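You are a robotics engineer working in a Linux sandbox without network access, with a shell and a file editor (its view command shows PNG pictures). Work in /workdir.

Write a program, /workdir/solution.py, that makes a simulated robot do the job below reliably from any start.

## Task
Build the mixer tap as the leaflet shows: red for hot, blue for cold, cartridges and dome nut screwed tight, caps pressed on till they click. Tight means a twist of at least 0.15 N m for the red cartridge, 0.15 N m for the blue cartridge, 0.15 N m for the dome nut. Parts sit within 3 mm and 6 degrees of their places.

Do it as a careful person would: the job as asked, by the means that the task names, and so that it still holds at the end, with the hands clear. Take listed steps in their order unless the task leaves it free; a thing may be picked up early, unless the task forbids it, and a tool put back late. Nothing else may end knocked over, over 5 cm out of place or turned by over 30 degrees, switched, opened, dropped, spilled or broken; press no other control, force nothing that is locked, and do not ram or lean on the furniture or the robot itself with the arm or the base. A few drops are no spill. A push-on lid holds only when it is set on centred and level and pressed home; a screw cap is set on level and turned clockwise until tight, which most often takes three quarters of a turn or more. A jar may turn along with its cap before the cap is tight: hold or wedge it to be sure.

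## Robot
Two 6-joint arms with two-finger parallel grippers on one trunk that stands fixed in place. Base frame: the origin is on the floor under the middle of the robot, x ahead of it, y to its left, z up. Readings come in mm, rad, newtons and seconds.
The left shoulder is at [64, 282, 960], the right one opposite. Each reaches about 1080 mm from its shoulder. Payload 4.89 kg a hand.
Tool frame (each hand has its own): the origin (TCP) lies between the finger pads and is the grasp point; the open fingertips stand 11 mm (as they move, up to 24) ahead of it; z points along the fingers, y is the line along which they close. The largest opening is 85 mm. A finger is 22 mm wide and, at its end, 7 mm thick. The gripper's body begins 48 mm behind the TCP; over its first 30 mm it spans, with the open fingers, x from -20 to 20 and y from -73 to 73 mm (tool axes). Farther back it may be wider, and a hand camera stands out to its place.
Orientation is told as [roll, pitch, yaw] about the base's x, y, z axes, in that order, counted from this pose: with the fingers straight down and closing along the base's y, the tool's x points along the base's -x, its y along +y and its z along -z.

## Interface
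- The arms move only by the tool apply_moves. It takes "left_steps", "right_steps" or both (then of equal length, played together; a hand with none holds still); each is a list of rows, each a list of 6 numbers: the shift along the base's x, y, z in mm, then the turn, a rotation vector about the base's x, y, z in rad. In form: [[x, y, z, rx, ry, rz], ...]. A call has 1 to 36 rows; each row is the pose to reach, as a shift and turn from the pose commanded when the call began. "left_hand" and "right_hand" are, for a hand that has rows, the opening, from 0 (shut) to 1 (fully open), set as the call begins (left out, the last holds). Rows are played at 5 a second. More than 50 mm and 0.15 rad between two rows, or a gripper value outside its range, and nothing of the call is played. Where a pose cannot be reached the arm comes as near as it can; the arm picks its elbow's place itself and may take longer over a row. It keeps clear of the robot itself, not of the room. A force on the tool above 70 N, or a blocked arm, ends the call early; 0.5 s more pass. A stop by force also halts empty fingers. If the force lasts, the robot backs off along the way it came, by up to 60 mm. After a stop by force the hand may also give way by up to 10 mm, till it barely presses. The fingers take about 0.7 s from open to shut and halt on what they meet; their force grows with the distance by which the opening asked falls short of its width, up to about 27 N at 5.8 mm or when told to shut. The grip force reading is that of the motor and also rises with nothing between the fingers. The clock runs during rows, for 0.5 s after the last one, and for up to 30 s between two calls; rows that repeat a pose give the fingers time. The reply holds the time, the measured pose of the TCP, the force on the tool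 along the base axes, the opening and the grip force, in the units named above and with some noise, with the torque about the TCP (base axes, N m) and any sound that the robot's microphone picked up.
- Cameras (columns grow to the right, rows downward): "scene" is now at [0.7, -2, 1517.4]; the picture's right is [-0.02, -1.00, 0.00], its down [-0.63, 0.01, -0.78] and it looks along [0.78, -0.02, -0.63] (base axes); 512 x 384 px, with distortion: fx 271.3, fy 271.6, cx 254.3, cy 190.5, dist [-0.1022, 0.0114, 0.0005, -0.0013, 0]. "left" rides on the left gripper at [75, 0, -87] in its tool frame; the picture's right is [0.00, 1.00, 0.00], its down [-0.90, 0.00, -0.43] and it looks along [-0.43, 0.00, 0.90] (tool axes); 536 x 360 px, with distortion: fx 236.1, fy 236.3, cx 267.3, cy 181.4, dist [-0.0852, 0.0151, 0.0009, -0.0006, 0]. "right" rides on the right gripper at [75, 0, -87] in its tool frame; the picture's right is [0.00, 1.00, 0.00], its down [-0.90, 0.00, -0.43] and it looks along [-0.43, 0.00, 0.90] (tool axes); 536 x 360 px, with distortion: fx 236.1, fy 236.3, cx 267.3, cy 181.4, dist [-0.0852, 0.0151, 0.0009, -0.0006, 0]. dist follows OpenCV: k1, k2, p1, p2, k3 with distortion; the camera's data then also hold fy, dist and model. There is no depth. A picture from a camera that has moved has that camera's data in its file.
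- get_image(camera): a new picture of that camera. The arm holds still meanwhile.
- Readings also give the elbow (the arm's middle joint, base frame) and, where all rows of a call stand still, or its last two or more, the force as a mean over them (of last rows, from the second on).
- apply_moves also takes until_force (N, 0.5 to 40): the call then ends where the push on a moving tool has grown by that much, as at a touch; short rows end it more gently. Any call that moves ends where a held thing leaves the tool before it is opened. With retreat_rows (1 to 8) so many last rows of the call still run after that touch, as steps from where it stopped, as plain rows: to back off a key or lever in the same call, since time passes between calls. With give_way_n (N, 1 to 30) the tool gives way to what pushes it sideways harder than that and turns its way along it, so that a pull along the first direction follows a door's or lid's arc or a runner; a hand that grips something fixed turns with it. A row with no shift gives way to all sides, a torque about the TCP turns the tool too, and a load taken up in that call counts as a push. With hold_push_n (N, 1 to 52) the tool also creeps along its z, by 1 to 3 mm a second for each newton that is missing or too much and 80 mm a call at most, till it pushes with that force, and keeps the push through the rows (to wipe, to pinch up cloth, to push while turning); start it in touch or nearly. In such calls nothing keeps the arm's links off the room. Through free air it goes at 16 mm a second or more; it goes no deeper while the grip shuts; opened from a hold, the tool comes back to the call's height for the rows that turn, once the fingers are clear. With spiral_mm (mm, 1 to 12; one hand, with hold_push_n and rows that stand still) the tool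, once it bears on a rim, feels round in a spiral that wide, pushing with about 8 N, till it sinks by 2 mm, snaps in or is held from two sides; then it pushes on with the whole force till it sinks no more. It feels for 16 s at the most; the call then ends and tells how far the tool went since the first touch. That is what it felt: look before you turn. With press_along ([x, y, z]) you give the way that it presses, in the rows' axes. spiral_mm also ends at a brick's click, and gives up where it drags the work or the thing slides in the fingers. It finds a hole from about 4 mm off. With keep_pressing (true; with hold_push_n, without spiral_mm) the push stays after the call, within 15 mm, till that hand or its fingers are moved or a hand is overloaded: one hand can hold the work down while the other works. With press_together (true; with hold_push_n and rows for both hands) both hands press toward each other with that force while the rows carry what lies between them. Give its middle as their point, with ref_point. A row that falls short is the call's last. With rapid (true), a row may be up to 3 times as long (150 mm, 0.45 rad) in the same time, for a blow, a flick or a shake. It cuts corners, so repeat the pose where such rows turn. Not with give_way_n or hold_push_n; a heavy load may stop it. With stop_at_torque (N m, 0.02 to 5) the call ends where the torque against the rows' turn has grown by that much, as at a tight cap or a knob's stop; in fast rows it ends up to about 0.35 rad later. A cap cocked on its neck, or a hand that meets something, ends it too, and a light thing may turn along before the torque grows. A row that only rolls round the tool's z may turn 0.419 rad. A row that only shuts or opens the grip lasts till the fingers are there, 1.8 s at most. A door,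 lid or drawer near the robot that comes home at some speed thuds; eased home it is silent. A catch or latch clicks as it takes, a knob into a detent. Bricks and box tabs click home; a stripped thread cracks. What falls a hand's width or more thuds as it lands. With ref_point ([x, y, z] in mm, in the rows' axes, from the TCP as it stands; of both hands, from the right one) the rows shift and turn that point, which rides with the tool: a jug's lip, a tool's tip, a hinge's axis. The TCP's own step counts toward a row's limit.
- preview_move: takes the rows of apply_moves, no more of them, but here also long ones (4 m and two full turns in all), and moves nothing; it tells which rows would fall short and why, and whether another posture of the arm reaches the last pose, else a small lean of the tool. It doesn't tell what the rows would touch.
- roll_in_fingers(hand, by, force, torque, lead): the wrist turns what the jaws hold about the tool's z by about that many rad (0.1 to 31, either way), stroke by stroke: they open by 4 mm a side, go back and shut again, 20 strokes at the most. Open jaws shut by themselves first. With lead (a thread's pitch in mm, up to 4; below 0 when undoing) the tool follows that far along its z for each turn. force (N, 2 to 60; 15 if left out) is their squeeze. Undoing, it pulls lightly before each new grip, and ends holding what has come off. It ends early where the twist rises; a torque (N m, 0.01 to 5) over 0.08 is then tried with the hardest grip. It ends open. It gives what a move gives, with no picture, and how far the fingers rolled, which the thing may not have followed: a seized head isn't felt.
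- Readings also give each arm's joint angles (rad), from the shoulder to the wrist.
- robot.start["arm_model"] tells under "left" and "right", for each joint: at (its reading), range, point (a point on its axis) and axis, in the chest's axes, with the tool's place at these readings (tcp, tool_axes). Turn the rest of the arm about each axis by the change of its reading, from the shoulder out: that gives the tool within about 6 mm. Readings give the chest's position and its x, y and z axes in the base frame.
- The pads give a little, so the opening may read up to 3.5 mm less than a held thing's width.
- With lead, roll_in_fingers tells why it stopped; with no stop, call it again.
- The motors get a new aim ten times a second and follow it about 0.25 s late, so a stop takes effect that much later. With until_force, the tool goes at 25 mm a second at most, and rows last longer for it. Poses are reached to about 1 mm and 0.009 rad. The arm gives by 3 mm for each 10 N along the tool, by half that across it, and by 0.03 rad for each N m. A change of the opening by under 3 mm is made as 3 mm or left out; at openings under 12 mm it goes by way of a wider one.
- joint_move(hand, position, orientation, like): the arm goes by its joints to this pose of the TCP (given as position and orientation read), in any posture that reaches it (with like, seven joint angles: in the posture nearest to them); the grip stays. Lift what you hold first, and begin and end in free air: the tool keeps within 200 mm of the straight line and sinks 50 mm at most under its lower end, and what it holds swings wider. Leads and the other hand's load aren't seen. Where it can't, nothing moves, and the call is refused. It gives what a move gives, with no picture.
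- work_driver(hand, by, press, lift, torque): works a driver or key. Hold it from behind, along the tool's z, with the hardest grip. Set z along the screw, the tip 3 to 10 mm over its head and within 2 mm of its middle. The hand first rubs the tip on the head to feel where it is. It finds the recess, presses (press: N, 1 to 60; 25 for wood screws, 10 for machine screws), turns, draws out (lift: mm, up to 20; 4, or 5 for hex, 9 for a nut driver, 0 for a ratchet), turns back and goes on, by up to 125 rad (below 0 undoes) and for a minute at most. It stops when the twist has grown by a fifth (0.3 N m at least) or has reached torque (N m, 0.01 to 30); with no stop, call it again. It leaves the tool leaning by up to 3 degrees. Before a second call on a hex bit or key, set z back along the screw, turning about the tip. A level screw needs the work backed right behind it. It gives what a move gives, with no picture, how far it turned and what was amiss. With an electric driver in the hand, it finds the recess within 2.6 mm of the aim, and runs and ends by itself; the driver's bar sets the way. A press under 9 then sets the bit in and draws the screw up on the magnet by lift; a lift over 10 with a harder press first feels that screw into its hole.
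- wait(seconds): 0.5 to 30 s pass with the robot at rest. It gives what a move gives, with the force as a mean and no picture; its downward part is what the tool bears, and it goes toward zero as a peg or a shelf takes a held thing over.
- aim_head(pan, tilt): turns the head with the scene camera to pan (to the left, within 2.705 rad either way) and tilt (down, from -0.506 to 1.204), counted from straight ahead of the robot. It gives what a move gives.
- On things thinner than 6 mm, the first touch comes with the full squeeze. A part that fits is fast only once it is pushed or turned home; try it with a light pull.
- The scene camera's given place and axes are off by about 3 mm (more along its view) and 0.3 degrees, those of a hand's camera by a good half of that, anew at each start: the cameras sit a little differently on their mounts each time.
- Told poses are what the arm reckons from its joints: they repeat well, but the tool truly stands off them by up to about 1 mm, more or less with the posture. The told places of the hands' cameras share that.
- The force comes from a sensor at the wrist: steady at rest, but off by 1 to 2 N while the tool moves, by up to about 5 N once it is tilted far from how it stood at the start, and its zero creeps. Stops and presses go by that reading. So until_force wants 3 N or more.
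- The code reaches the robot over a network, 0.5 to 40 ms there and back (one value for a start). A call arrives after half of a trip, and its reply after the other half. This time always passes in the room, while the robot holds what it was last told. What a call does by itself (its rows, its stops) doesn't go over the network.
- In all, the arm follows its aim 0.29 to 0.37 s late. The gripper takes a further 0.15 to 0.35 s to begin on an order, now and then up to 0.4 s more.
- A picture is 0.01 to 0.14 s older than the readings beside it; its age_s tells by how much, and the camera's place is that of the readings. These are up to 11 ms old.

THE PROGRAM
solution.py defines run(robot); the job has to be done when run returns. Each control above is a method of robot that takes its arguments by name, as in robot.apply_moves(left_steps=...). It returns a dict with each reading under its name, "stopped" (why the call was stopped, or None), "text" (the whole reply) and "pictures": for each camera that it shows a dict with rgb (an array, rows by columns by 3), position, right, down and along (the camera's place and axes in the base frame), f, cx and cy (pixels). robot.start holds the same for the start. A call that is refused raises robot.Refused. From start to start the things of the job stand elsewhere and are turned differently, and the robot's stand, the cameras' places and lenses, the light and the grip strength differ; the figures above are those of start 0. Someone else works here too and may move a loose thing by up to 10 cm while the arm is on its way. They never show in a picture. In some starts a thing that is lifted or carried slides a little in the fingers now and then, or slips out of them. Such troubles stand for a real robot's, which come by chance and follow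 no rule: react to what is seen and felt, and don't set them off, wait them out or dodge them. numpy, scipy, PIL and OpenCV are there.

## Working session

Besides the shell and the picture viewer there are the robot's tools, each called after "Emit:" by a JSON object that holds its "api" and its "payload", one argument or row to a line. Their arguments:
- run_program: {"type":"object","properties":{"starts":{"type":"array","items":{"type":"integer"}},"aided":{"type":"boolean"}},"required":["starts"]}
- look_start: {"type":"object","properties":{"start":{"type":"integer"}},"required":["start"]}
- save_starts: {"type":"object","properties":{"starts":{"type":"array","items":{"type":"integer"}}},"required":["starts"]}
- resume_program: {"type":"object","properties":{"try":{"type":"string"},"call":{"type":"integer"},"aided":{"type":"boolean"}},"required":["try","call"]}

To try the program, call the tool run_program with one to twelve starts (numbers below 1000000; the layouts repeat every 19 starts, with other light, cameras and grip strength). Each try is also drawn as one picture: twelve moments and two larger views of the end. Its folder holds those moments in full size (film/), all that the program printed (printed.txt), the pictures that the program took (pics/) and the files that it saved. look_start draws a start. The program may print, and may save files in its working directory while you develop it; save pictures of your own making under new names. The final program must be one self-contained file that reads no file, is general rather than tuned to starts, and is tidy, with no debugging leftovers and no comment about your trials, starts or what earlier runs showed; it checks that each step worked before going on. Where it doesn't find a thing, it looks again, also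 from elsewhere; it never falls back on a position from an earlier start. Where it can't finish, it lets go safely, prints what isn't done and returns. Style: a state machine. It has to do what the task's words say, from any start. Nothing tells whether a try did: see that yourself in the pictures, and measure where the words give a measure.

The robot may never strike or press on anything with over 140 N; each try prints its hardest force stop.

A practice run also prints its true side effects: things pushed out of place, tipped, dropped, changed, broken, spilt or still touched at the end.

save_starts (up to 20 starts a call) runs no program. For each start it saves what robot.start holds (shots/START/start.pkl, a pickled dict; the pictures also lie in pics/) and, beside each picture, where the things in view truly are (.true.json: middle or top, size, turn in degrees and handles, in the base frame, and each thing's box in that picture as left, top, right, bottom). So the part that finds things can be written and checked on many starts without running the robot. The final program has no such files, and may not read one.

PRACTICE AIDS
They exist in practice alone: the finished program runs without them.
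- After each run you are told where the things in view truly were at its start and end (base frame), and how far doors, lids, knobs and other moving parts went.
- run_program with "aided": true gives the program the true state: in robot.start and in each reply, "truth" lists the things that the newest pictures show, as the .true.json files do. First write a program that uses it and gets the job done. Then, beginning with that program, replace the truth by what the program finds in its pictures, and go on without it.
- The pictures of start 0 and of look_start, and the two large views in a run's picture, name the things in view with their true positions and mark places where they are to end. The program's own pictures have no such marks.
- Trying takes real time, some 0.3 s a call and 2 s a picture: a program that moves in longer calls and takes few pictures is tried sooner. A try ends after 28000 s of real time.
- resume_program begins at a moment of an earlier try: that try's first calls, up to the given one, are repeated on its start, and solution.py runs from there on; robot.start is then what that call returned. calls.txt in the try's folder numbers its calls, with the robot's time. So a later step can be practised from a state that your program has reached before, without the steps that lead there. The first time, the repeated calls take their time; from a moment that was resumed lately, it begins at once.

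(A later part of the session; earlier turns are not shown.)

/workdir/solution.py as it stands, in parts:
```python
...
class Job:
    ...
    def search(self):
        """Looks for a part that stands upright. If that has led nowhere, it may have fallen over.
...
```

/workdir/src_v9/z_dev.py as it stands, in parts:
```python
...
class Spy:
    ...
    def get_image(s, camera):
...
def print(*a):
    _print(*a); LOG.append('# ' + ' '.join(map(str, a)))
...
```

```bash
cd /workdir && cat > tw.py <<'E'
import re,glob,sys,numpy as np
def vec(m,k): return np.array(eval(re.search(k+r'(\[[^\]]+\])',m).group(1)))
out=[]
for f in sorted(glob.glob(sys.argv[1])):
    L=open(f).read().split('\n')
    for i,l in enumerate(L):
        if l.startswith('== screw'):
            blk=[]
            for m in L[i+1:]:
                if m.startswith('=='): break
                if ' > ' in m: blk.append(m)
            seq=[]
            for k,m in enumerate(blk[:-1]):
                if "'stop_at_torque'" in m and 'torque grew' in m:
                    w=lambda m: float(re.search(r' w([\d.]+)',m).group(1))
                    o=lambda m: vec(m[m.index('>'):],r'\] ')[2]
                    z=vec(blk[k+1],'T')[2]
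                    seq.append((round(z-vec(blk[k-1],'T')[2],2),round(z-vec(m,'T')[2],2),w(blk[k-1]),w(m),round(o(blk[k-1])-o(m),2)))
            if seq: out.append((max(s[1] for s in seq),f.split('/')[1],l[9:],[tuple(map(float,s)) for s in seq]))
for kind in ('cartridge','nut'):
    sel=[o for o in out if kind in o[2]]
    v=np.array([o[0] for o in sel]); print(kind,len(v),v.min(),np.median(v),v.max())
    for o in sorted(sel)[:12 if kind=='nut' else 2]: print('  ',o)
E
python tw.py 'runs/0[345][0-9]_start*/log.txt'; grep -n "def follow" -A48 solution.py
```

```text
cartridge 138 0.16 0.27 0.29
   (np.float64(0.16), '034_start94', '2 red cartridge', [(0.0, 0.16, 26.0, 26.0, 0.03), (0.06, 0.1, 26.0, 26.0, 0.12), (0.03, 0.11, 26.0, 26.0, 0.1)])
   (np.float64(0.17), '031_start70', '3 blue cartridge', [(-0.03, 0.17, 26.0, 26.0, 2.21), (0.02, 0.12, 26.0, 26.0, 0.15), (0.07, 0.16, 26.5, 26.0, 0.05)])
nut 70 0.14 0.25 0.3
   (np.float64(0.14), '033_start90', '13 dome nut', [(0.02, 0.14, 32.4, 32.0, 2.0), (0.01, 0.09, 32.8, 32.0, 0.42), (0.0, 0.03, 32.4, 32.4, 0.03)])
   (np.float64(0.15), '037_start15', '13 dome nut', [(-0.04, 0.15, 32.0, 32.0, 2.72), (0.0, 0.12, 32.8, 32.8, 0.15), (0.01, 0.09, 32.4, 32.4, 0.02)])
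   (np.float64(0.15), '040_start13', '13 dome nut', [(-0.02, 0.13, 32.1, 32.1, 1.27), (0.02, 0.15, 32.8, 32.8, 0.16), (-0.03, 0.13, 32.8, 32.8, 0.14)])
   (np.float64(0.17), '034_start100', '13 dome nut', [(-0.01, 0.17, 32.8, 32.8, 2.62), (-0.01, 0.11, 32.8, 32.8, 0.19), (-0.02, 0.09, 32.0, 32.0, 0.08)])
   (np.float64(0.18), '034_start93', '13 dome nut', [(-0.05, 0.18, 31.9, 31.9, 2.84), (-0.01, 0.13, 32.9, 32.9, 0.12), (-0.02, 0.15, 31.9, 31.9, 0.15)])
   (np.float64(0.18), '037_start13', '13 dome nut', [(-0.02, 0.18, 32.1, 32.1, 2.45), (-0.01, 0.0, 32.8, 32.8, 0.12), (-0.03, 0.03, 32.3, 32.1, 0.02)])
   (np.float64(0.18), '038_start7', '13 dome nut', [(-0.03, 0.18, 31.9, 31.9, 2.79), (0.07, 0.14, 32.8, 32.8, 0.11), (-0.01, 0.03, 32.3, 32.3, 0.06)])
   (np.float64(0.18), '050_start145', '13 dome nut', [(-0.01, 0.18, 32.0, 32.0, 2.72), (0.0, 0.13, 32.8, 32.0, 0.4), (-0.01, 0.06, 32.8, 32.4, 0.02)])
   (np.float64(0.19), '032_start68', '13 dome nut', [(-0.04, 0.18, 32.8, 32.8, 2.66), (-0.02, 0.19, 32.8, 32.8, 0.18)])
   (np.float64(0.19), '032_start78', '13 dome nut', [(-0.05, 0.19, 31.9, 31.9, 2.78), (0.01, 0.1, 32.9, 31.9, 0.45), (-0.03, 0.0, 32.5, 32.5, 0.05)])
   (np.float64(0.19), '033_start83', '13 dome nut', [(-0.03, 0.19, 32.0, 32.0, 2.76), (0.01, 0.11, 32.8, 32.8, 0.12), (0.0, 0.07, 32.5, 32.5, 0.01)])
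   (np.float64(0.19), '033_start89', '13 dome nut', [(0.01, 0.16, 31.9, 31.9, 2.45), (-0.02, 0.19, 32.8, 32.8, 0.12), (-0.01, 0.1, 32.3, 32.3, 0.07)])
415:    def follow(self, path, stride=45.0, turn=0.14, **options):
416-        """Goes along a finely drawn path of poses, and tells whether it was stopped."""
417-        places = np.array([pose.at for pose in path])
418-        axes = np.array([pose.axes for pose in path])
419-        done = 0
420-        while done < len(path):
421-            turns = Rotation.from_matrix(axes[done:] @ self.aim_axes.T).as_rotvec()
422-            shifts = np.hstack([places[done:] - self.aim_at, turns])
423-            rows, last = [], STILL
424-            for row, ahead in zip(shifts, [*shifts[1:], None]):
425-                done += 1
426-                if (ahead is None or np.linalg.norm((ahead - last)[:3]) > stride
427-                        or np.linalg.norm((ahead - last)[3:]) > turn):
428-                    rows.append(row)
429-                    last = row
430-                    if len(rows) == 35 or np.linalg.norm(row[3:]) > 2.9:
431-                        break
432-            if self.play(rows + rows[-1:] * (done == len(path)), **options):
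433-                return True
434-        return False
435-
436-    def go(self, *goals, **options):
437-        """Goes straight from goal to goal, and tells whether it was stopped."""
438-        path, start = [], self.pose._replace(at=self.aim_at)
439-        for goal in goals:
440-            first, last = (np.array([self.unwound(pose), pose.tilt, pose.bank]) for pose in (start, goal))
441-            count = int(math.dist(start.at, goal.at) * 4 / options.get("stride", 12) + 40 * abs(last - first).sum()) + 1
442-            path += [self.drawn_in(Pose(start.at + share * (goal.at - start.at), *(first + share * (last - first))))
443-                     for share in np.arange(1, count + 1) / count]
444-            start = goal
445-        return self.follow(path, **options)
446-
447-    def travel(self, *goals, **options):
448-        """Goes through what should be free air."""
449-        for _ in range(2):
450-            if self.go(*goals, **options):
451-                break
452-            self.settle()
453-            if np.linalg.norm(self.position - self.drawn_in(goals[-1]).at) < 4:
454-                return
455-            goals, self.samples = goals[-1:], 0
456-            self.settle()
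457-        raise Trouble(f"the {self.side} hand did not get where it was sent")
458-
459-    def feel(self, goal, stride, force):
460-        """Goes gently to a goal, and tells whether it met something on the way."""
461-        return self.go(goal, stride=stride, until_force=force)
462-
463-    def feel_round(self):
```

```bash
cd /workdir && cat hook_twist.py; ls -la hook_twist.py; grep -l "twist" runs/*/printed.txt | head; for f in $(grep -l "twist" runs/*/printed.txt | head -6); do echo $f; head -30 $f | cut -c1-330; done; sed -n 362,414p solution.py; cat build.sh
```

```text
def hook(job):
    restore(job)
    R = []
    def peek(tag):
        job.robot.get_image(camera=job.arm.side)
        c = [t for t in job.robot.truth if t['name'] == 'tap handle']
        t = min(c, key=lambda t: apart(t['centre'], job.arm.position), default=None)
        if t: R.append(f"{tag} {math.degrees(wrap(math.radians(t['yaw']) - job.arm.pose.yaw, math.pi / 4)):+.0f}/{t.get('tilt')} w{job.arm.opening}")
    sf, sq, lo, lg = Arm.set_fingers, Job.square, Job.lower, Job.let_go
    def set_fingers(self, o):
        peek('pre' if o == 0 else f'down F{self.force}'); r = sf(self, o); peek('shut' if o == 0 else 'open'); return r
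    def lower(self):
        peek('carried'); return lo(self)
    N = [0]
    def square(self):
        r = sq(self); t = min([t for t in job.robot.truth if t['name'] == 'tap handle'], key=lambda t: apart(t['centre'], self.target))
        _print(f"tilt {math.degrees(self.grasp.pose.tilt):.0f}", ' | '.join(R), f"|| end {math.degrees(wrap(math.radians(t['yaw']) - self.body.yaw, math.pi / 4)):+.0f} seen {math.degrees(wrap(self.yaw - self.body.yaw, math.pi / 4)):+.0f}"); R.clear()
        N[0] += 1; self.setbacks = 0
        return State.RETAKE if N[0] < 9 else State.END
    Arm.set_fingers, Job.square, Job.lower = set_fingers, square, lower
-rw-r--r-- 1 agent agent 1285 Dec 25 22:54 hook_twist.py
runs/008_start8/printed.txt
runs/031_start68/printed.txt
runs/031_start70/printed.txt
runs/031_start76/printed.txt
runs/031_start78/printed.txt
runs/032_start68/printed.txt
runs/032_start70/printed.txt
runs/032_start72/printed.txt
runs/032_start74/printed.txt
runs/032_start75/printed.txt
runs/008_start8/printed.txt
start 121.5 [584.2, 40.2, 942.4] [0.002, 0.003, -0.301] F [0.3, 0.7, 0.5] T [-0.06, 0.03, 0.02] w 25.9 35.4  ['taken']
roll 139.9 [583.9, 39.9, 941.9] [-0.002, -0.004, -0.291] F [-0.2, -0.3, 0.5] T [0.04, -0.05, 0.0] w 39.2 0.1  ['fingers rolled: 3.142', 'strokes: 3']
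{'stopped': None, 't': 139.9, 'fingers rolled': 3.142, 'strokes': 3}
[([583.0, 40.0, 940.0], -47.0)]
[([657.0, 2.0, 912.0], -2.0, [860.0, 965.0]), ([583.0, 40.0, 940.0], -47.0, [907.0, 973.0])]
roll 158.5 [583.4, 40.0, 941.3] [0.0, -0.01, -0.295] F [-0.2, 0.1, 0.3] T [-0.03, -0.05, 0.02] w 39.2 0.1  ['fingers rolled: 3.142', 'strokes: 3']
{'stopped': None, 't': 158.5, 'fingers rolled': 3.142, 'strokes': 3}
[([583.0, 40.0, 939.0], 133.0)]
[([657.0, 2.0, 912.0], -2.0, [860.0, 965.0]), ([583.0, 40.0, 939.0], 133.0, [907.0, 972.0])]
roll 177.4 [583.7, 40.1, 940.4] [-0.005, -0.018, -0.299] F [0.2, 0.9, 1.1] T [-0.13, 0.01, -0.01] w 39.2 0.1  ['fingers rolled: 3.142', 'strokes: 3']
{'stopped': None, 't': 177.4, 'fingers rolled': 3.142, 'strokes': 3}
[([583.0, 40.0, 939.0], -47.0)]
[([657.0, 2.0, 912.0], -2.0, [860.0, 965.0]), ([583.0, 40.0, 939.0], -47.0, [906.0, 971.0])]
roll 196.3 [583.6, 40.0, 939.7] [-0.003, -0.028, -0.302] F [0.7, 0.3, 1.7] T [-0.03, 0.09, 0.02] w 39.2 0.0  ['fingers rolled: 3.142', 'strokes: 3']
{'stopped': None, 't': 196.3, 'fingers rolled': 3.142, 'strokes': 3}
[([583.0, 40.0, 938.0], 133.0)]
[([657.0, 2.0, 912.0], -2.0, [860.0, 965.0]), ([583.0, 40.0, 938.0], 133.0, [905.0, 970.0])]
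roll 215.2 [583.2, 39.9, 939.1] [0.003, -0.028, -0.305] F [0.7, 0.7, 1.1] T [-0.1, 0.07, 0.02] w 39.2 0.0  ['fingers rolled: 3.142', 'strokes: 3']
{'stopped': None, 't': 215.2, 'fingers rolled': 3.142, 'strokes': 3}
[([583.0, 40.0, 937.0], -47.0)]
[([657.0, 2.0, 912.0], -2.0, [860.0, 965.0]), ([583.0, 40.0, 937.0], -47.0, [904.0, 970.0])]
roll 233.8 [583.1, 39.8, 938.6] [0.01, -0.031, -0.304] F [0.3, 0.0, 0.2] T [-0.01, 0.03, 0.01] w 39.2 0.1  ['fingers rolled: 3.142', 'strokes: 3']
{'stopped': None, 't': 233.8, 'fingers rolled': 3.142, 'strokes': 3}
[([583.0, 40.0, 936.0], 133.0)]
[([657.0, 2.0, 912.0], -2.0, [860.0, 965.0]), ([583.0, 40.0, 936.0], 133.0, [904.0, 969.0])]
roll 251.5 [583.2, 40.7, 937.8] [0.037, 0.015, -2.049] F [-0.2, 0.0, 0.8] T [0.0, -0.03, 0.01] w 39.2 0.2 the twist at the wrist rose to the torque asked for ['fingers rolled: 1.833', 'strokes: 3']
{'stopped': 'the twist at the wrist rose to the torque asked for', 't': 251.5, 'fingers rolled': 1.833, 'strokes': 3}
[([583.0, 40.0, 936.0], -27.0)]
[([657.0, 2.0, 912.0], -2.0, [860.0, 965.0]), ([583.0, 40.0, 936.0], -27.0, [903.0, 968.0])]
runs/031_start68/printed.txt
Step 2, rubber seal: it is not there on a closer look
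Step 3, red cartridge: it does not stand in its thread
Step 3, red cartridge: it does not stand free in a tray
Step 4, blue cartridge: it does not stand in its thread
Step 4, blue cartridge: it does not stand free in a tray
  twist -11
Step 7, tap handle: it stood 11 degrees askew
  twist 14
Step 8, tap handle: it stood -14 degrees askew
The tap is built.
runs/031_start70/printed.txt
Step 4, blue cartridge: the fingers met something on the way down
Step 4, blue cartridge: it stands 3 mm too high
Step 4, blue cartridge: the fingers did not get it
Step 4, blue cartridge: it stands 3 mm too high
Step 4, blue cartridge: the fingers did not get it
Step 4, blue cartridge: it is not tight yet
Step 4, blue cartridge: it does not stand in its thread
Step 4, blue cartridge: it does not stand free in a tray
  twist -15
Step 7, tap handle: it stood 14 degrees askew
Step 8, tap handle: the fingers met something on the way down
  twist 10
The tap is built.
runs/031_start76/printed.txt
Step 5, chrome cover: it is not there on a closer look
  twist -11
Step 7, tap handle: it stood 18 degrees askew
  twist -12
Step 8, tap handle: it stood 12 degrees askew
Step 8, tap handle: it stood 6 degrees askew
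The tap is built.
runs/031_start78/printed.txt
Step 6, chrome cover: the fingers did not get it
Step 6, chrome cover: it is not where it was
  twist -12
Step 7, tap handle: it stood 13 degrees askew
  twist 9
Step 8, tap handle: it stood -8 degrees askew
Step 14, dome nut: it does not stand in its thread
Step 14, dome nut: it does not stand free in a tray
Step 14, dome nut: no hand can take it as it lies
Step 14, dome nut: it does not stand free in a tray
Step 14, dome nut: no hand can take it as it lies
Step 14, dome nut: it does not stand free in a tray
Step 14, dome nut: no hand can take it as it lies
Step 14, dome nut: it does not stand free in a tray
Step 14, dome nut: no hand can take it as it lies
Step 14, dome nut: no hand can take it
Step 14, dome nut: it is not where it was
Step 14, dome nut: no hand can take it
Step 14, dome nut: it is not where it was
Not done: dome nut
runs/032_start68/printed.txt
  twist -11
Step 7, tap handle: it stood 12 degrees askew
  twist 14
Step 8, tap handle: it stood -16 degrees askew
The tap is built.
        x, y, z = pose.at - HAND_LENGTH * axes[:, 2] - (60.0, 420.0 * self.sign, 960.0 - self.worktop)
        bearing = math.atan2(y, x) + math.asin(134.0 * self.sign / max(math.hypot(x, y), 140.0))
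        c, s = math.cos(bearing), math.sin(bearing)
        link = np.array([-axes[2, 2] * c, -axes[2, 2] * s, axes[0, 2] * c + axes[1, 2] * s])
        link /= math.sqrt(link @ link)
        spare = 816.5 - math.hypot((x - 100 * link[0]) * c + (y - 100 * link[1]) * s, z - 100 * link[2])
        return spare, math.atan2(-link @ axes[:, 1], -link @ axes[:, 0]), bearing

    def reaches(self, pose):
        """Whether a pose lies within reach, with the wrist clear of where the other hand rests."""
        spare, roll, _ = self.posture(pose)
        return (spare >= SPARE_REACH and abs(roll) <= ROLL_LIMIT
                and apart(pose.at - HAND_LENGTH * pose.axes[:, 2], LEFT_REST * (1, -self.sign, 1)) > 140)

    def unwound(self, pose):
        """The pose's yaw, counted so that the way between two such yaws stays within the wrist's range."""
        _, roll, bearing = self.posture(pose)
        return bearing + roll + wrap(pose.yaw - bearing - roll)

    def drawn_in(self, pose):
        """The pose, brought nearer to the shoulder as far as the reach demands."""
        for _ in range(4):
            spare, _, bearing = self.posture(pose)
            if spare < SPARE_REACH - 1:
                pose = pose._replace(at=pose.at + (spare - SPARE_REACH + 1) * heading(bearing))
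        return pose

    def play(self, rows, opening=None, **options):
        """Plays rows, and tells whether they were stopped."""
        if opening is not None:
            options[self.side + "_hand"] = min(opening / 85.0, 1.0)
        self.reading = self.robot.apply_moves(**{self.side + "_steps": [list(map(float, r)) for r in rows]}, **options)
        self.parked = False
        self.snapped = self.snapped or "snap" in self.reading["text"]
        stopped, fell_short = self.reading["stopped"] or "", "out of reach" in self.reading["text"]
        if stopped or fell_short or "hold_push_n" in options:
            self.aim_at, self.aim_axes, self.samples = self.position, self.axes, 0
        else:
            self.aim_at = self.aim_at + rows[-1][:3]
            self.aim_axes = Rotation.from_rotvec(rows[-1][3:]).as_matrix() @ self.aim_axes
        if "left the tool" in stopped:
            raise Slipped("it slipped out of the fingers")
        if fell_short:
            raise Trouble(f"the {self.side} hand can't get there")
        return bool(stopped)

    def settle(self):
        """Takes a reading in free air into the belief of where the present command puts the tool."""
        self.samples = min(self.samples + 1, 5)
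        self.aim_at = self.aim_at + (self.position - self.aim_at) / self.samples
        error = Rotation.from_matrix(self.axes @ self.aim_axes.T).as_rotvec()
        self.aim_axes = Rotation.from_rotvec(error / self.samples).as_matrix() @ self.aim_axes

#!/bin/bash
# build.sh final | dev [FIRST] [hookfile]
cd /workdir/src
if [ "$1" = final ]; then cat [a-y]_*.py > ../solution.py
else (cat [a-y]_*.py; echo "CALL0 = 0; FIRST = ${2:-0}"; cat z_dev.py; [ -n "$3" ] && cat ../$3) > ../solution.py; fi
python -m py_compile ../solution.py
```

```bash
cd /workdir && for r in 040_start13 033_start90 037_start15; do echo $r; awk '/^== screw 13/{f=1;next} /^==/{f=0} f' runs/$r/log.txt | tail -5 | cut -c1-210; done; grep -m1 "torque grew" runs/040_start13/log.txt | cut -c1-400
cat > probe_nut.py <<'E'
import numpy as np, math
def run(robot):
    r = robot.start
    side = 'right' if r['right_position'][2] < r['left_position'][2] else 'left'
    def nut():
        t = robot.get_image(camera=side).get('truth') or []
        return next((x for x in t if x['name'] == 'dome nut'), None)
    def mv(rows, **k):
        return robot.apply_moves(**{side + '_steps': rows}, **k)
    n = nut(); print(side, n)
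    z0 = r[side + '_wrist_torque'][2]
    r = mv([[0]*6], **{side + '_hand': 0.0})
    c = np.array(n['centre']) if n else np.array(r[side + '_position'])
    def show(tag, r):
        n = nut(); p = np.array(r[side + '_position']); f = np.array(r[side + '_ft_force'])
        print(tag, 'hand %.1f' % math.degrees(r[side + '_orientation'][2]), 'nut', n and n['yaw'], 'T %.2f' % (r[side + '_wrist_torque'][2] - z0), 'w', r[side + '_grip_width'], r['stopped'] or '', [l for l in r['text'].split('\n') if 'sound' in l])
        return r[side + '_wrist_torque'][2] - z0
    show('shut', r)
    for i in range(26):
        ref = (c - np.array(r[side + '_position'])) * (1, 1, 0)
        r = mv([[0, 0, 0, 0, 0, -0.012]] * 2, ref_point=list(map(float, ref)))
        if show(i, r) < -0.40: break
    r = mv([[0]*6], **{side + '_hand': 0.6}); show('open', r)
E
cp probe_nut.py solution.py
```

```text
040_start13
670 t1565.2 r 3r [1.2, 0.2, 0.2, 0.0, -0.0, 0.2]  > [848.0, -32.9, 980.6] [0.002, -0.087, 1.7] F[1.0, 0.6, 0.0] T[-0.07, 0.14, 0.03] w49.1  
671 t1567.0 r 1r [0.0, 0.0, 0.0, 0.0, 0.0, 0.0] {'right_hand': 0.0} > [847.2, -32.9, 980.5] [0.003, -0.087, 1.702] F[-2.8, -1.0, -0.1] T[0.0, 0.21, 0.06] w32.8  
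672 t1570.1 r 35r [-2.0, 1.0, -0.5, -0.0, -0.0, -1.0] {'stop_at_torque': 0.26} > [846.7, -32.9, 980.5] [0.0, -0.087, 1.56] F[0.4, 0.1, 0.2] T[0.03, 0.16, -0.1] w32.8 stopped in row 6 (right hand): the torque gr
673 t1571.3 r 1r [0.0, 0.0, 0.0, 0.0, 0.0, 0.0] {'right_hand': 0.58} > [846.7, -33.0, 980.4] [0.0, -0.087, 1.569] F[1.2, -0.2, -0.4] T[0.05, 0.17, 0.03] w48.9  
674 t1572.7 r 4r [-4.9, -1.5, 48.3, 0.0, -0.0, 0.0]  > [842.1, -34.5, 1029.0] [0.0, -0.087, 1.577] F[1.2, -0.1, -1.0] T[0.07, 0.18, 0.04] w48.9  
033_start90
542 t1310.4 l 4r [-0.3, 0.1, 0.3, 0.0, 0.0, 0.4]  > [834.4, 32.3, 979.0] [-0.001, 0.002, -0.242] F[0.3, 0.2, 0.1] T[-0.02, 0.04, -0.01] w49.6  
543 t1311.7 l 1r [0.0, 0.0, 0.0, 0.0, 0.0, 0.0] {'left_hand': 0.0} > [834.4, 32.7, 979.0] [0.0, 0.002, -0.242] F[0.4, 1.1, 0.3] T[0.05, 0.0, 0.01] w32.4  
544 t1312.7 l 35r [-0.3, 0.1, -0.2, -0.0, -0.0, -1.0] {'stop_at_torque': 0.26} > [834.3, 32.7, 979.0] [0.0, -0.002, -0.267] F[0.7, 0.6, 0.4] T[0.01, 0.05, -0.02] w32.4 stopped in row 3 (left hand): the torque g
545 t1314.2 l 1r [0.0, 0.0, 0.0, 0.0, 0.0, 0.0] {'left_hand': 0.58} > [834.3, 32.7, 979.0] [0.0, -0.002, -0.265] F[0.1, 0.0, 0.3] T[0.0, 0.01, 0.01] w48.8  
546 t1315.7 l 4r [-3.9, 1.2, 49.9, 0.0, 0.0, 0.0]  > [830.3, 33.5, 1028.6] [0.0, -0.002, -0.265] F[0.5, 0.2, 0.0] T[-0.01, 0.07, -0.01] w48.8  
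037_start15
535 t1257.6 r 3r [-0.6, 1.0, -0.2, 0.0, 0.0, 0.1]  > [730.7, -75.4, 980.0] [-0.002, 0.0, 0.358] F[0.6, 0.7, 0.6] T[-0.11, 0.07, 0.03] w49.2  
536 t1259.7 r 1r [0.0, 0.0, 0.0, 0.0, 0.0, 0.0] {'right_hand': 0.0} > [731.2, -76.1, 980.6] [-0.004, 0.0, 0.358] F[0.7, -3.0, 1.3] T[0.0, -0.06, 0.06] w32.4  
537 t1260.8 r 35r [0.4, 0.1, -0.5, 0.0, -0.0, -1.0] {'stop_at_torque': 0.26} > [731.1, -76.1, 980.6] [-0.004, -0.002, 0.337] F[0.3, 0.4, 0.9] T[-0.15, 0.01, -0.02] w32.4 stopped in row 3 (right hand): the torqu
538 t1262.1 r 1r [0.0, 0.0, 0.0, 0.0, 0.0, 0.0] {'right_hand': 0.58} > [731.1, -76.2, 980.6] [-0.004, -0.002, 0.338] F[0.2, 0.8, 0.6] T[-0.11, 0.02, 0.07] w48.8  
539 t1263.6 r 4r [0.0, -0.1, 48.3, 0.0, 0.0, 0.0]  > [731.0, -76.1, 1028.5] [-0.004, -0.002, 0.338] F[-0.2, 0.0, 0.8] T[0.0, -0.05, 0.03] w48.8  
135 t316.9 l 30r [-0.0, 0.0, 0.0, -0.0, -0.0, -3.0] {'stop_at_torque': 0.13} > [851.3, 44.9, 936.3] [0.002, 0.0, 0.601] F[0.0, -0.2, 0.5] T[0.08, -0.05, -0.17] w26.0 stopped in row 16 (left hand): the torque grew by the amount asked; the commanded pose is  
```

Emit:
{"api": "resume_program", "payload": {
  "try": "040_start13",
  "call": 673,
  "aided": true
}}

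```text
start 13: the program ran to its end; ended at 1601 s after 57 calls; force stops 0; side effects: none; picture: runs/053_start13/film.png
truly, at the start (base frame, mm): mixer body middle [812.0, -28.0, 912.0], turned -93.0 degrees; rubber seal middle [725.0, -195.0, 868.0], turned 180.0 degrees; chrome cover middle [732.0, 306.0, 878.0], turned 180.0 degrees; tap handle middle [822.0, 306.0, 875.0], turned 180.0 degrees; glide ring middle [785.0, -200.0, 874.0], turned 180.0 degrees; rubber seal middle [725.0, -250.0, 868.0], turned 180.0 degrees; chrome cover middle [732.0, 146.0, 878.0], turned 180.0 degrees; tap handle middle [822.0, 146.0, 875.0], turned 180.0 degrees; glide ring middle [785.0, -270.0, 874.0], turned 180.0 degrees; swivel spout middle [845.0, -299.0, 899.0], turned 180.0 degrees; red cartridge middle [822.0, 226.0, 897.0], turned 180.0 degrees; red handle cap middle [725.0, -365.0, 870.0], turned 180.0 degrees; blue cartridge middle [732.0, 226.0, 897.0], turned 180.0 degrees; blue handle cap middle [725.0, -310.0, 870.0], turned 180.0 degrees; dome nut middle [785.0, -340.0, 875.0], turned 180.0 degrees; kitchen scale tare button middle [714.0, 425.0, 879.0], slid to -0.0 (shut 0.0, open 2.0)
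truly, at the end (base frame, mm): mixer body middle [812.0, -28.0, 912.0], turned -93.0 degrees; chrome cover middle [843.0, -106.0, 924.0], turned 130.0 degrees; tap handle middle [851.0, 44.0, 949.0], turned 177.0 degrees; glide ring middle [847.0, -30.0, 909.0], turned -141.0 degrees; chrome cover middle [851.0, 44.0, 924.0], turned 160.0 degrees; tap handle middle [843.0, -105.0, 949.0], turned 131.0 degrees; glide ring middle [847.0, -30.0, 950.0], turned -170.0 degrees; swivel spout middle [780.0, -26.0, 944.0], turned -94.0 degrees; red cartridge middle [851.0, 45.0, 936.0], turned 174.0 degrees; red handle cap middle [851.0, 45.0, 967.0], turned -148.0 degrees; blue cartridge middle [843.0, -105.0, 936.0], turned 168.0 degrees; blue handle cap middle [843.0, -105.0, 967.0], turned -170.0 degrees; dome nut middle [847.0, -30.0, 964.0], turned -159.0 degrees; mixer tap leaflet middle [1005.0, -20.0, 993.0], turned -90.0 degrees; teal tray middle [790.0, -280.0, 881.0], turned -90.0 degrees; green tray middle [777.0, 226.0, 866.0], turned -90.0 degrees
truly, parts that move: kitchen scale tare button slides from 0 (shut) to 2 (open) mm: -0 at the start, -0 to -0 on the way, -0 at the end
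right {'name': 'dome nut', 'centre': [847.0, -30.0, 964.0], 'size': [33.0, 33.0, 22.0], 'yaw': -158.0, 'tilt': 0, 'foot_top_z': [953.0, 975.0]}
shut hand 89.9 nut -158.0 T 0.01 w 32.8  []
0 hand 89.8 nut -158.0 T 0.27 w 32.8  []
1 hand 88.7 nut -159.0 T 0.26 w 32.8  []
2 hand 88.5 nut -159.0 T 0.48 w 32.8  []
3 hand 87.7 nut -159.0 T 0.45 w 32.8  []
4 hand 87.0 nut -159.0 T 0.45 w 32.8  []
5 hand 86.1 nut -159.0 T 0.41 w 32.8  []
6 hand 85.8 nut -159.0 T 0.41 w 32.8  []
7 hand 84.9 nut -159.0 T 0.37 w 32.8  []
8 hand 84.0 nut -159.0 T 0.38 w 32.8  []
9 hand 83.7 nut -159.0 T 0.37 w 32.8  []
10 hand 82.7 nut -159.0 T 0.35 w 32.8  []
11 hand 82.3 nut -159.0 T 0.35 w 32.8  []
12 hand 81.4 nut -159.0 T 0.34 w 32.8  []
13 hand 80.9 nut -159.0 T 0.28 w 32.8  []
14 hand 79.8 nut -159.0 T 0.28 w 32.8  []
15 hand 79.2 nut -159.0 T 0.27 w 32.8  []
16 hand 78.6 nut -159.0 T 0.27 w 32.8  []
17 hand 78.1 nut -159.0 T 0.25 w 32.8  []
18 hand 76.8 nut -159.0 T 0.22 w 32.8  []
19 hand 76.2 nut -159.0 T 0.23 w 32.8  []
20 hand 75.5 nut -159.0 T 0.21 w 32.8  []
21 hand 74.9 nut -159.0 T 0.20 w 32.8  []
22 hand 74.1 nut -159.0 T 0.19 w 32.8  []
23 hand 73.4 nut -159.0 T 0.17 w 32.8  []
24 hand 72.6 nut -159.0 T 0.15 w 32.3  []
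25 hand 72.1 nut -159.0 T 0.14 w 32.3  []
open hand 72.1 nut -159.0 T 0.01 w 50.8  []
```

Emit:
{"api": "resume_program", "payload": {
  "try": "033_start90",
  "call": 545,
  "aided": true
}}

```text
start 90: the program ran to its end; ended at 1347 s after 57 calls; force stops 0; side effects: none; picture: runs/054_start90/film.png
truly, at the start (base frame, mm): mixer body middle [798.0, 35.0, 912.0], turned -92.0 degrees; rubber seal middle [725.0, -138.0, 868.0], turned 180.0 degrees; chrome cover middle [745.0, 370.0, 878.0], turned -180.0 degrees; tap handle middle [835.0, 370.0, 875.0], turned -180.0 degrees; glide ring middle [785.0, -143.0, 874.0], turned 180.0 degrees; rubber seal middle [724.0, -193.0, 868.0], turned 180.0 degrees; chrome cover middle [745.0, 210.0, 878.0], turned -180.0 degrees; tap handle middle [835.0, 210.0, 875.0], turned -180.0 degrees; glide ring middle [784.0, -213.0, 874.0], turned 180.0 degrees; swivel spout middle [844.0, -242.0, 899.0], turned 180.0 degrees; red cartridge middle [835.0, 290.0, 897.0], turned 180.0 degrees; red handle cap middle [724.0, -308.0, 870.0], turned 180.0 degrees; blue cartridge middle [745.0, 290.0, 897.0], turned 180.0 degrees; blue handle cap middle [724.0, -253.0, 870.0], turned 180.0 degrees; dome nut middle [784.0, -283.0, 875.0], turned 180.0 degrees; kitchen scale tare button middle [714.0, 475.0, 879.0], slid to -0.0 (shut 0.0, open 2.0)
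truly, at the end (base frame, mm): mixer body middle [799.0, 35.0, 912.0], turned -92.0 degrees; chrome cover middle [836.0, 108.0, 924.0], turned 139.0 degrees; tap handle middle [836.0, 108.0, 949.0], turned 177.0 degrees; glide ring middle [834.0, 33.0, 909.0], turned 138.0 degrees; chrome cover middle [830.0, -41.0, 924.0], turned 170.0 degrees; tap handle middle [831.0, -42.0, 949.0], turned 178.0 degrees; glide ring middle [833.0, 34.0, 950.0], turned 180.0 degrees; swivel spout middle [767.0, 37.0, 944.0], turned -93.0 degrees; red handle cap middle [836.0, 108.0, 967.0], turned -151.0 degrees; blue handle cap middle [831.0, -42.0, 967.0], turned -160.0 degrees; dome nut middle [834.0, 33.0, 964.0], turned -149.0 degrees; mixer tap leaflet middle [1005.0, 30.0, 993.0], turned -90.0 degrees; teal tray middle [789.0, -223.0, 881.0], turned -90.0 degrees; green tray middle [790.0, 290.0, 866.0], turned -90.0 degrees; teaspoon middle [995.0, -225.0, 867.0], turned 174.0 degrees; teaspoon middle [1000.0, -270.0, 867.0], turned -170.0 degrees
truly, parts that move: kitchen scale tare button slides from 0 (shut) to 2 (open) mm: -0 at the start, -0 to -0 on the way, -0 at the end
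left {'name': 'dome nut', 'centre': [834.0, 33.0, 964.0], 'size': [33.0, 33.0, 22.0], 'yaw': -146.0, 'tilt': 0, 'foot_top_z': [953.0, 975.0]}
shut hand -15.1 nut -146.0 T 0.00 w 32.4  []
0 hand -15.2 nut -146.0 T 0.25 w 32.4  []
1 hand -15.7 nut -146.0 T 0.27 w 32.4  []
2 hand -16.6 nut -147.0 T 0.27 w 32.4  []
3 hand -17.1 nut -148.0 T 0.27 w 32.4  []
4 hand -18.0 nut -149.0 T 0.26 w 32.4  []
5 hand -18.6 nut -149.0 T 0.27 w 32.4  []
6 hand -19.2 nut -149.0 T 0.39 w 32.4  []
7 hand -19.9 nut -149.0 T 0.33 w 32.4  []
8 hand -20.6 nut -149.0 T 0.33 w 32.4  []
9 hand -21.3 nut -149.0 T 0.31 w 32.4  []
10 hand -22.1 nut -149.0 T 0.31 w 32.8  []
11 hand -22.5 nut -149.0 T 0.29 w 32.8  []
12 hand -23.6 nut -149.0 T 0.28 w 32.8  []
13 hand -24.1 nut -149.0 T 0.27 w 32.8  []
14 hand -24.7 nut -149.0 T 0.27 w 32.8  []
15 hand -25.6 nut -149.0 T 0.26 w 32.8  []
16 hand -26.2 nut -149.0 T 0.25 w 32.8  []
17 hand -26.8 nut -149.0 T 0.21 w 32.8  []
18 hand -27.7 nut -149.0 T 0.22 w 32.8  []
19 hand -28.4 nut -149.0 T 0.22 w 32.8  []
20 hand -29.0 nut -149.0 T 0.20 w 32.8  []
21 hand -29.6 nut -149.0 T 0.19 w 32.8  []
22 hand -30.5 nut -149.0 T 0.19 w 32.8  []
23 hand -31.2 nut -149.0 T 0.18 w 32.8  []
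24 hand -31.9 nut -149.0 T 0.16 w 32.8  []
25 hand -32.6 nut -149.0 T 0.15 w 32.8  []
open hand -33.1 nut -149.0 T -0.01 w 51.2  []
```

```bash
cd /workdir && python - <<'E'
s=open('probe_nut.py').read()
a=s.index("    for i in range(26):")
s=s[:a]+'''    for i, step in enumerate([-0.02]*4 + [0.02]*22):
        ref = (c - np.array(r[side + '_position'])) * (1, 1, 0)
        r = mv([[0, 0, 0, 0, 0, step]] * 2, ref_point=list(map(float, ref)))
        show(i, r)
    r = mv([[0]*6], **{side + '_hand': 0.6}); show('open', r)
'''
open('solution.py','w').write(s)
E
```

```text
(no output)
```

Emit:
{"api": "resume_program", "payload": {
  "try": "033_start90",
  "call": 545,
  "aided": true
}}

```text
start 90: the program ran to its end; ended at 1347 s after 57 calls; force stops 0; side effects: none; picture: runs/055_start90/film.png
truly, at the start (base frame, mm): mixer body middle [798.0, 35.0, 912.0], turned -92.0 degrees; rubber seal middle [725.0, -138.0, 868.0], turned 180.0 degrees; chrome cover middle [745.0, 370.0, 878.0], turned -180.0 degrees; tap handle middle [835.0, 370.0, 875.0], turned -180.0 degrees; glide ring middle [785.0, -143.0, 874.0], turned 180.0 degrees; rubber seal middle [724.0, -193.0, 868.0], turned 180.0 degrees; chrome cover middle [745.0, 210.0, 878.0], turned -180.0 degrees; tap handle middle [835.0, 210.0, 875.0], turned -180.0 degrees; glide ring middle [784.0, -213.0, 874.0], turned 180.0 degrees; swivel spout middle [844.0, -242.0, 899.0], turned 180.0 degrees; red cartridge middle [835.0, 290.0, 897.0], turned 180.0 degrees; red handle cap middle [724.0, -308.0, 870.0], turned 180.0 degrees; blue cartridge middle [745.0, 290.0, 897.0], turned 180.0 degrees; blue handle cap middle [724.0, -253.0, 870.0], turned 180.0 degrees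; dome nut middle [784.0, -283.0, 875.0], turned 180.0 degrees; kitchen scale tare button middle [714.0, 475.0, 879.0], slid to -0.0 (shut 0.0, open 2.0)
truly, at the end (base frame, mm): mixer body middle [799.0, 35.0, 912.0], turned -92.0 degrees; chrome cover middle [836.0, 108.0, 924.0], turned 139.0 degrees; tap handle middle [836.0, 108.0, 949.0], turned 177.0 degrees; glide ring middle [834.0, 33.0, 909.0], turned 138.0 degrees; chrome cover middle [830.0, -41.0, 924.0], turned 170.0 degrees; tap handle middle [831.0, -42.0, 949.0], turned 178.0 degrees; glide ring middle [833.0, 34.0, 950.0], turned -180.0 degrees; swivel spout middle [767.0, 37.0, 944.0], turned -93.0 degrees; red handle cap middle [836.0, 108.0, 967.0], turned -151.0 degrees; blue handle cap middle [831.0, -42.0, 967.0], turned -160.0 degrees; dome nut middle [834.0, 33.0, 964.0], turned -130.0 degrees; mixer tap leaflet middle [1005.0, 30.0, 993.0], turned -90.0 degrees; teal tray middle [789.0, -223.0, 881.0], turned -90.0 degrees; green tray middle [790.0, 290.0, 866.0], turned -90.0 degrees; teaspoon middle [995.0, -225.0, 867.0], turned 174.0 degrees; teaspoon middle [1000.0, -270.0, 867.0], turned -170.0 degrees
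truly, parts that move: kitchen scale tare button slides from 0 (shut) to 2 (open) mm: -0 at the start, -0 to -0 on the way, -0 at the end
left {'name': 'dome nut', 'centre': [834.0, 33.0, 964.0], 'size': [33.0, 33.0, 22.0], 'yaw': -146.0, 'tilt': 0, 'foot_top_z': [953.0, 975.0]}
shut hand -15.1 nut -146.0 T 0.00 w 32.4  []
0 hand -15.6 nut -146.0 T 0.26 w 32.4  []
1 hand -16.7 nut -147.0 T 0.27 w 32.4  []
2 hand -18.0 nut -149.0 T 0.27 w 32.4  []
3 hand -19.0 nut -149.0 T 0.27 w 32.4  []
4 hand -18.5 nut -149.0 T -0.04 w 32.4  []
5 hand -17.3 nut -149.0 T -0.02 w 32.0  []
6 hand -16.2 nut -149.0 T -0.08 w 32.0  []
7 hand -15.2 nut -149.0 T -0.19 w 32.0  []
8 hand -14.2 nut -149.0 T -0.29 w 32.0  []
9 hand -13.1 nut -148.0 T -0.27 w 32.0  []
10 hand -12.1 nut -147.0 T -0.27 w 32.0  []
11 hand -11.0 nut -146.0 T -0.29 w 32.0  []
12 hand -9.6 nut -145.0 T -0.28 w 32.0  []
13 hand -8.5 nut -144.0 T -0.28 w 32.0  []
14 hand -7.5 nut -143.0 T -0.27 w 32.0  []
15 hand -6.4 nut -142.0 T -0.26 w 32.0  []
16 hand -5.0 nut -140.0 T -0.25 w 32.0  []
17 hand -3.9 nut -139.0 T -0.24 w 32.0  []
18 hand -2.7 nut -138.0 T -0.22 w 32.0  []
19 hand -1.5 nut -137.0 T -0.19 w 32.0  []
20 hand -0.2 nut -136.0 T -0.20 w 32.0  []
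21 hand 1.0 nut -135.0 T -0.19 w 32.0  []
22 hand 1.8 nut -134.0 T -0.19 w 32.0  []
23 hand 3.2 nut -132.0 T -0.17 w 32.0  []
24 hand 4.4 nut -131.0 T -0.16 w 32.0  []
25 hand 5.5 nut -130.0 T -0.14 w 32.0  []
open hand 5.7 nut -130.0 T 0.00 w 51.6  []
```

```bash
cd /workdir && cp final_v4.py solution.py
```

```text
(no output)
```

```bash
cd /workdir && cmp solution.py runs/052_start172/solution.py && cmp solution.py runs/051_start150/solution.py && python -m py_compile solution.py && echo "solution.py = the file of the last 24 tries"
```

```text
solution.py = the file of the last 24 tries
```

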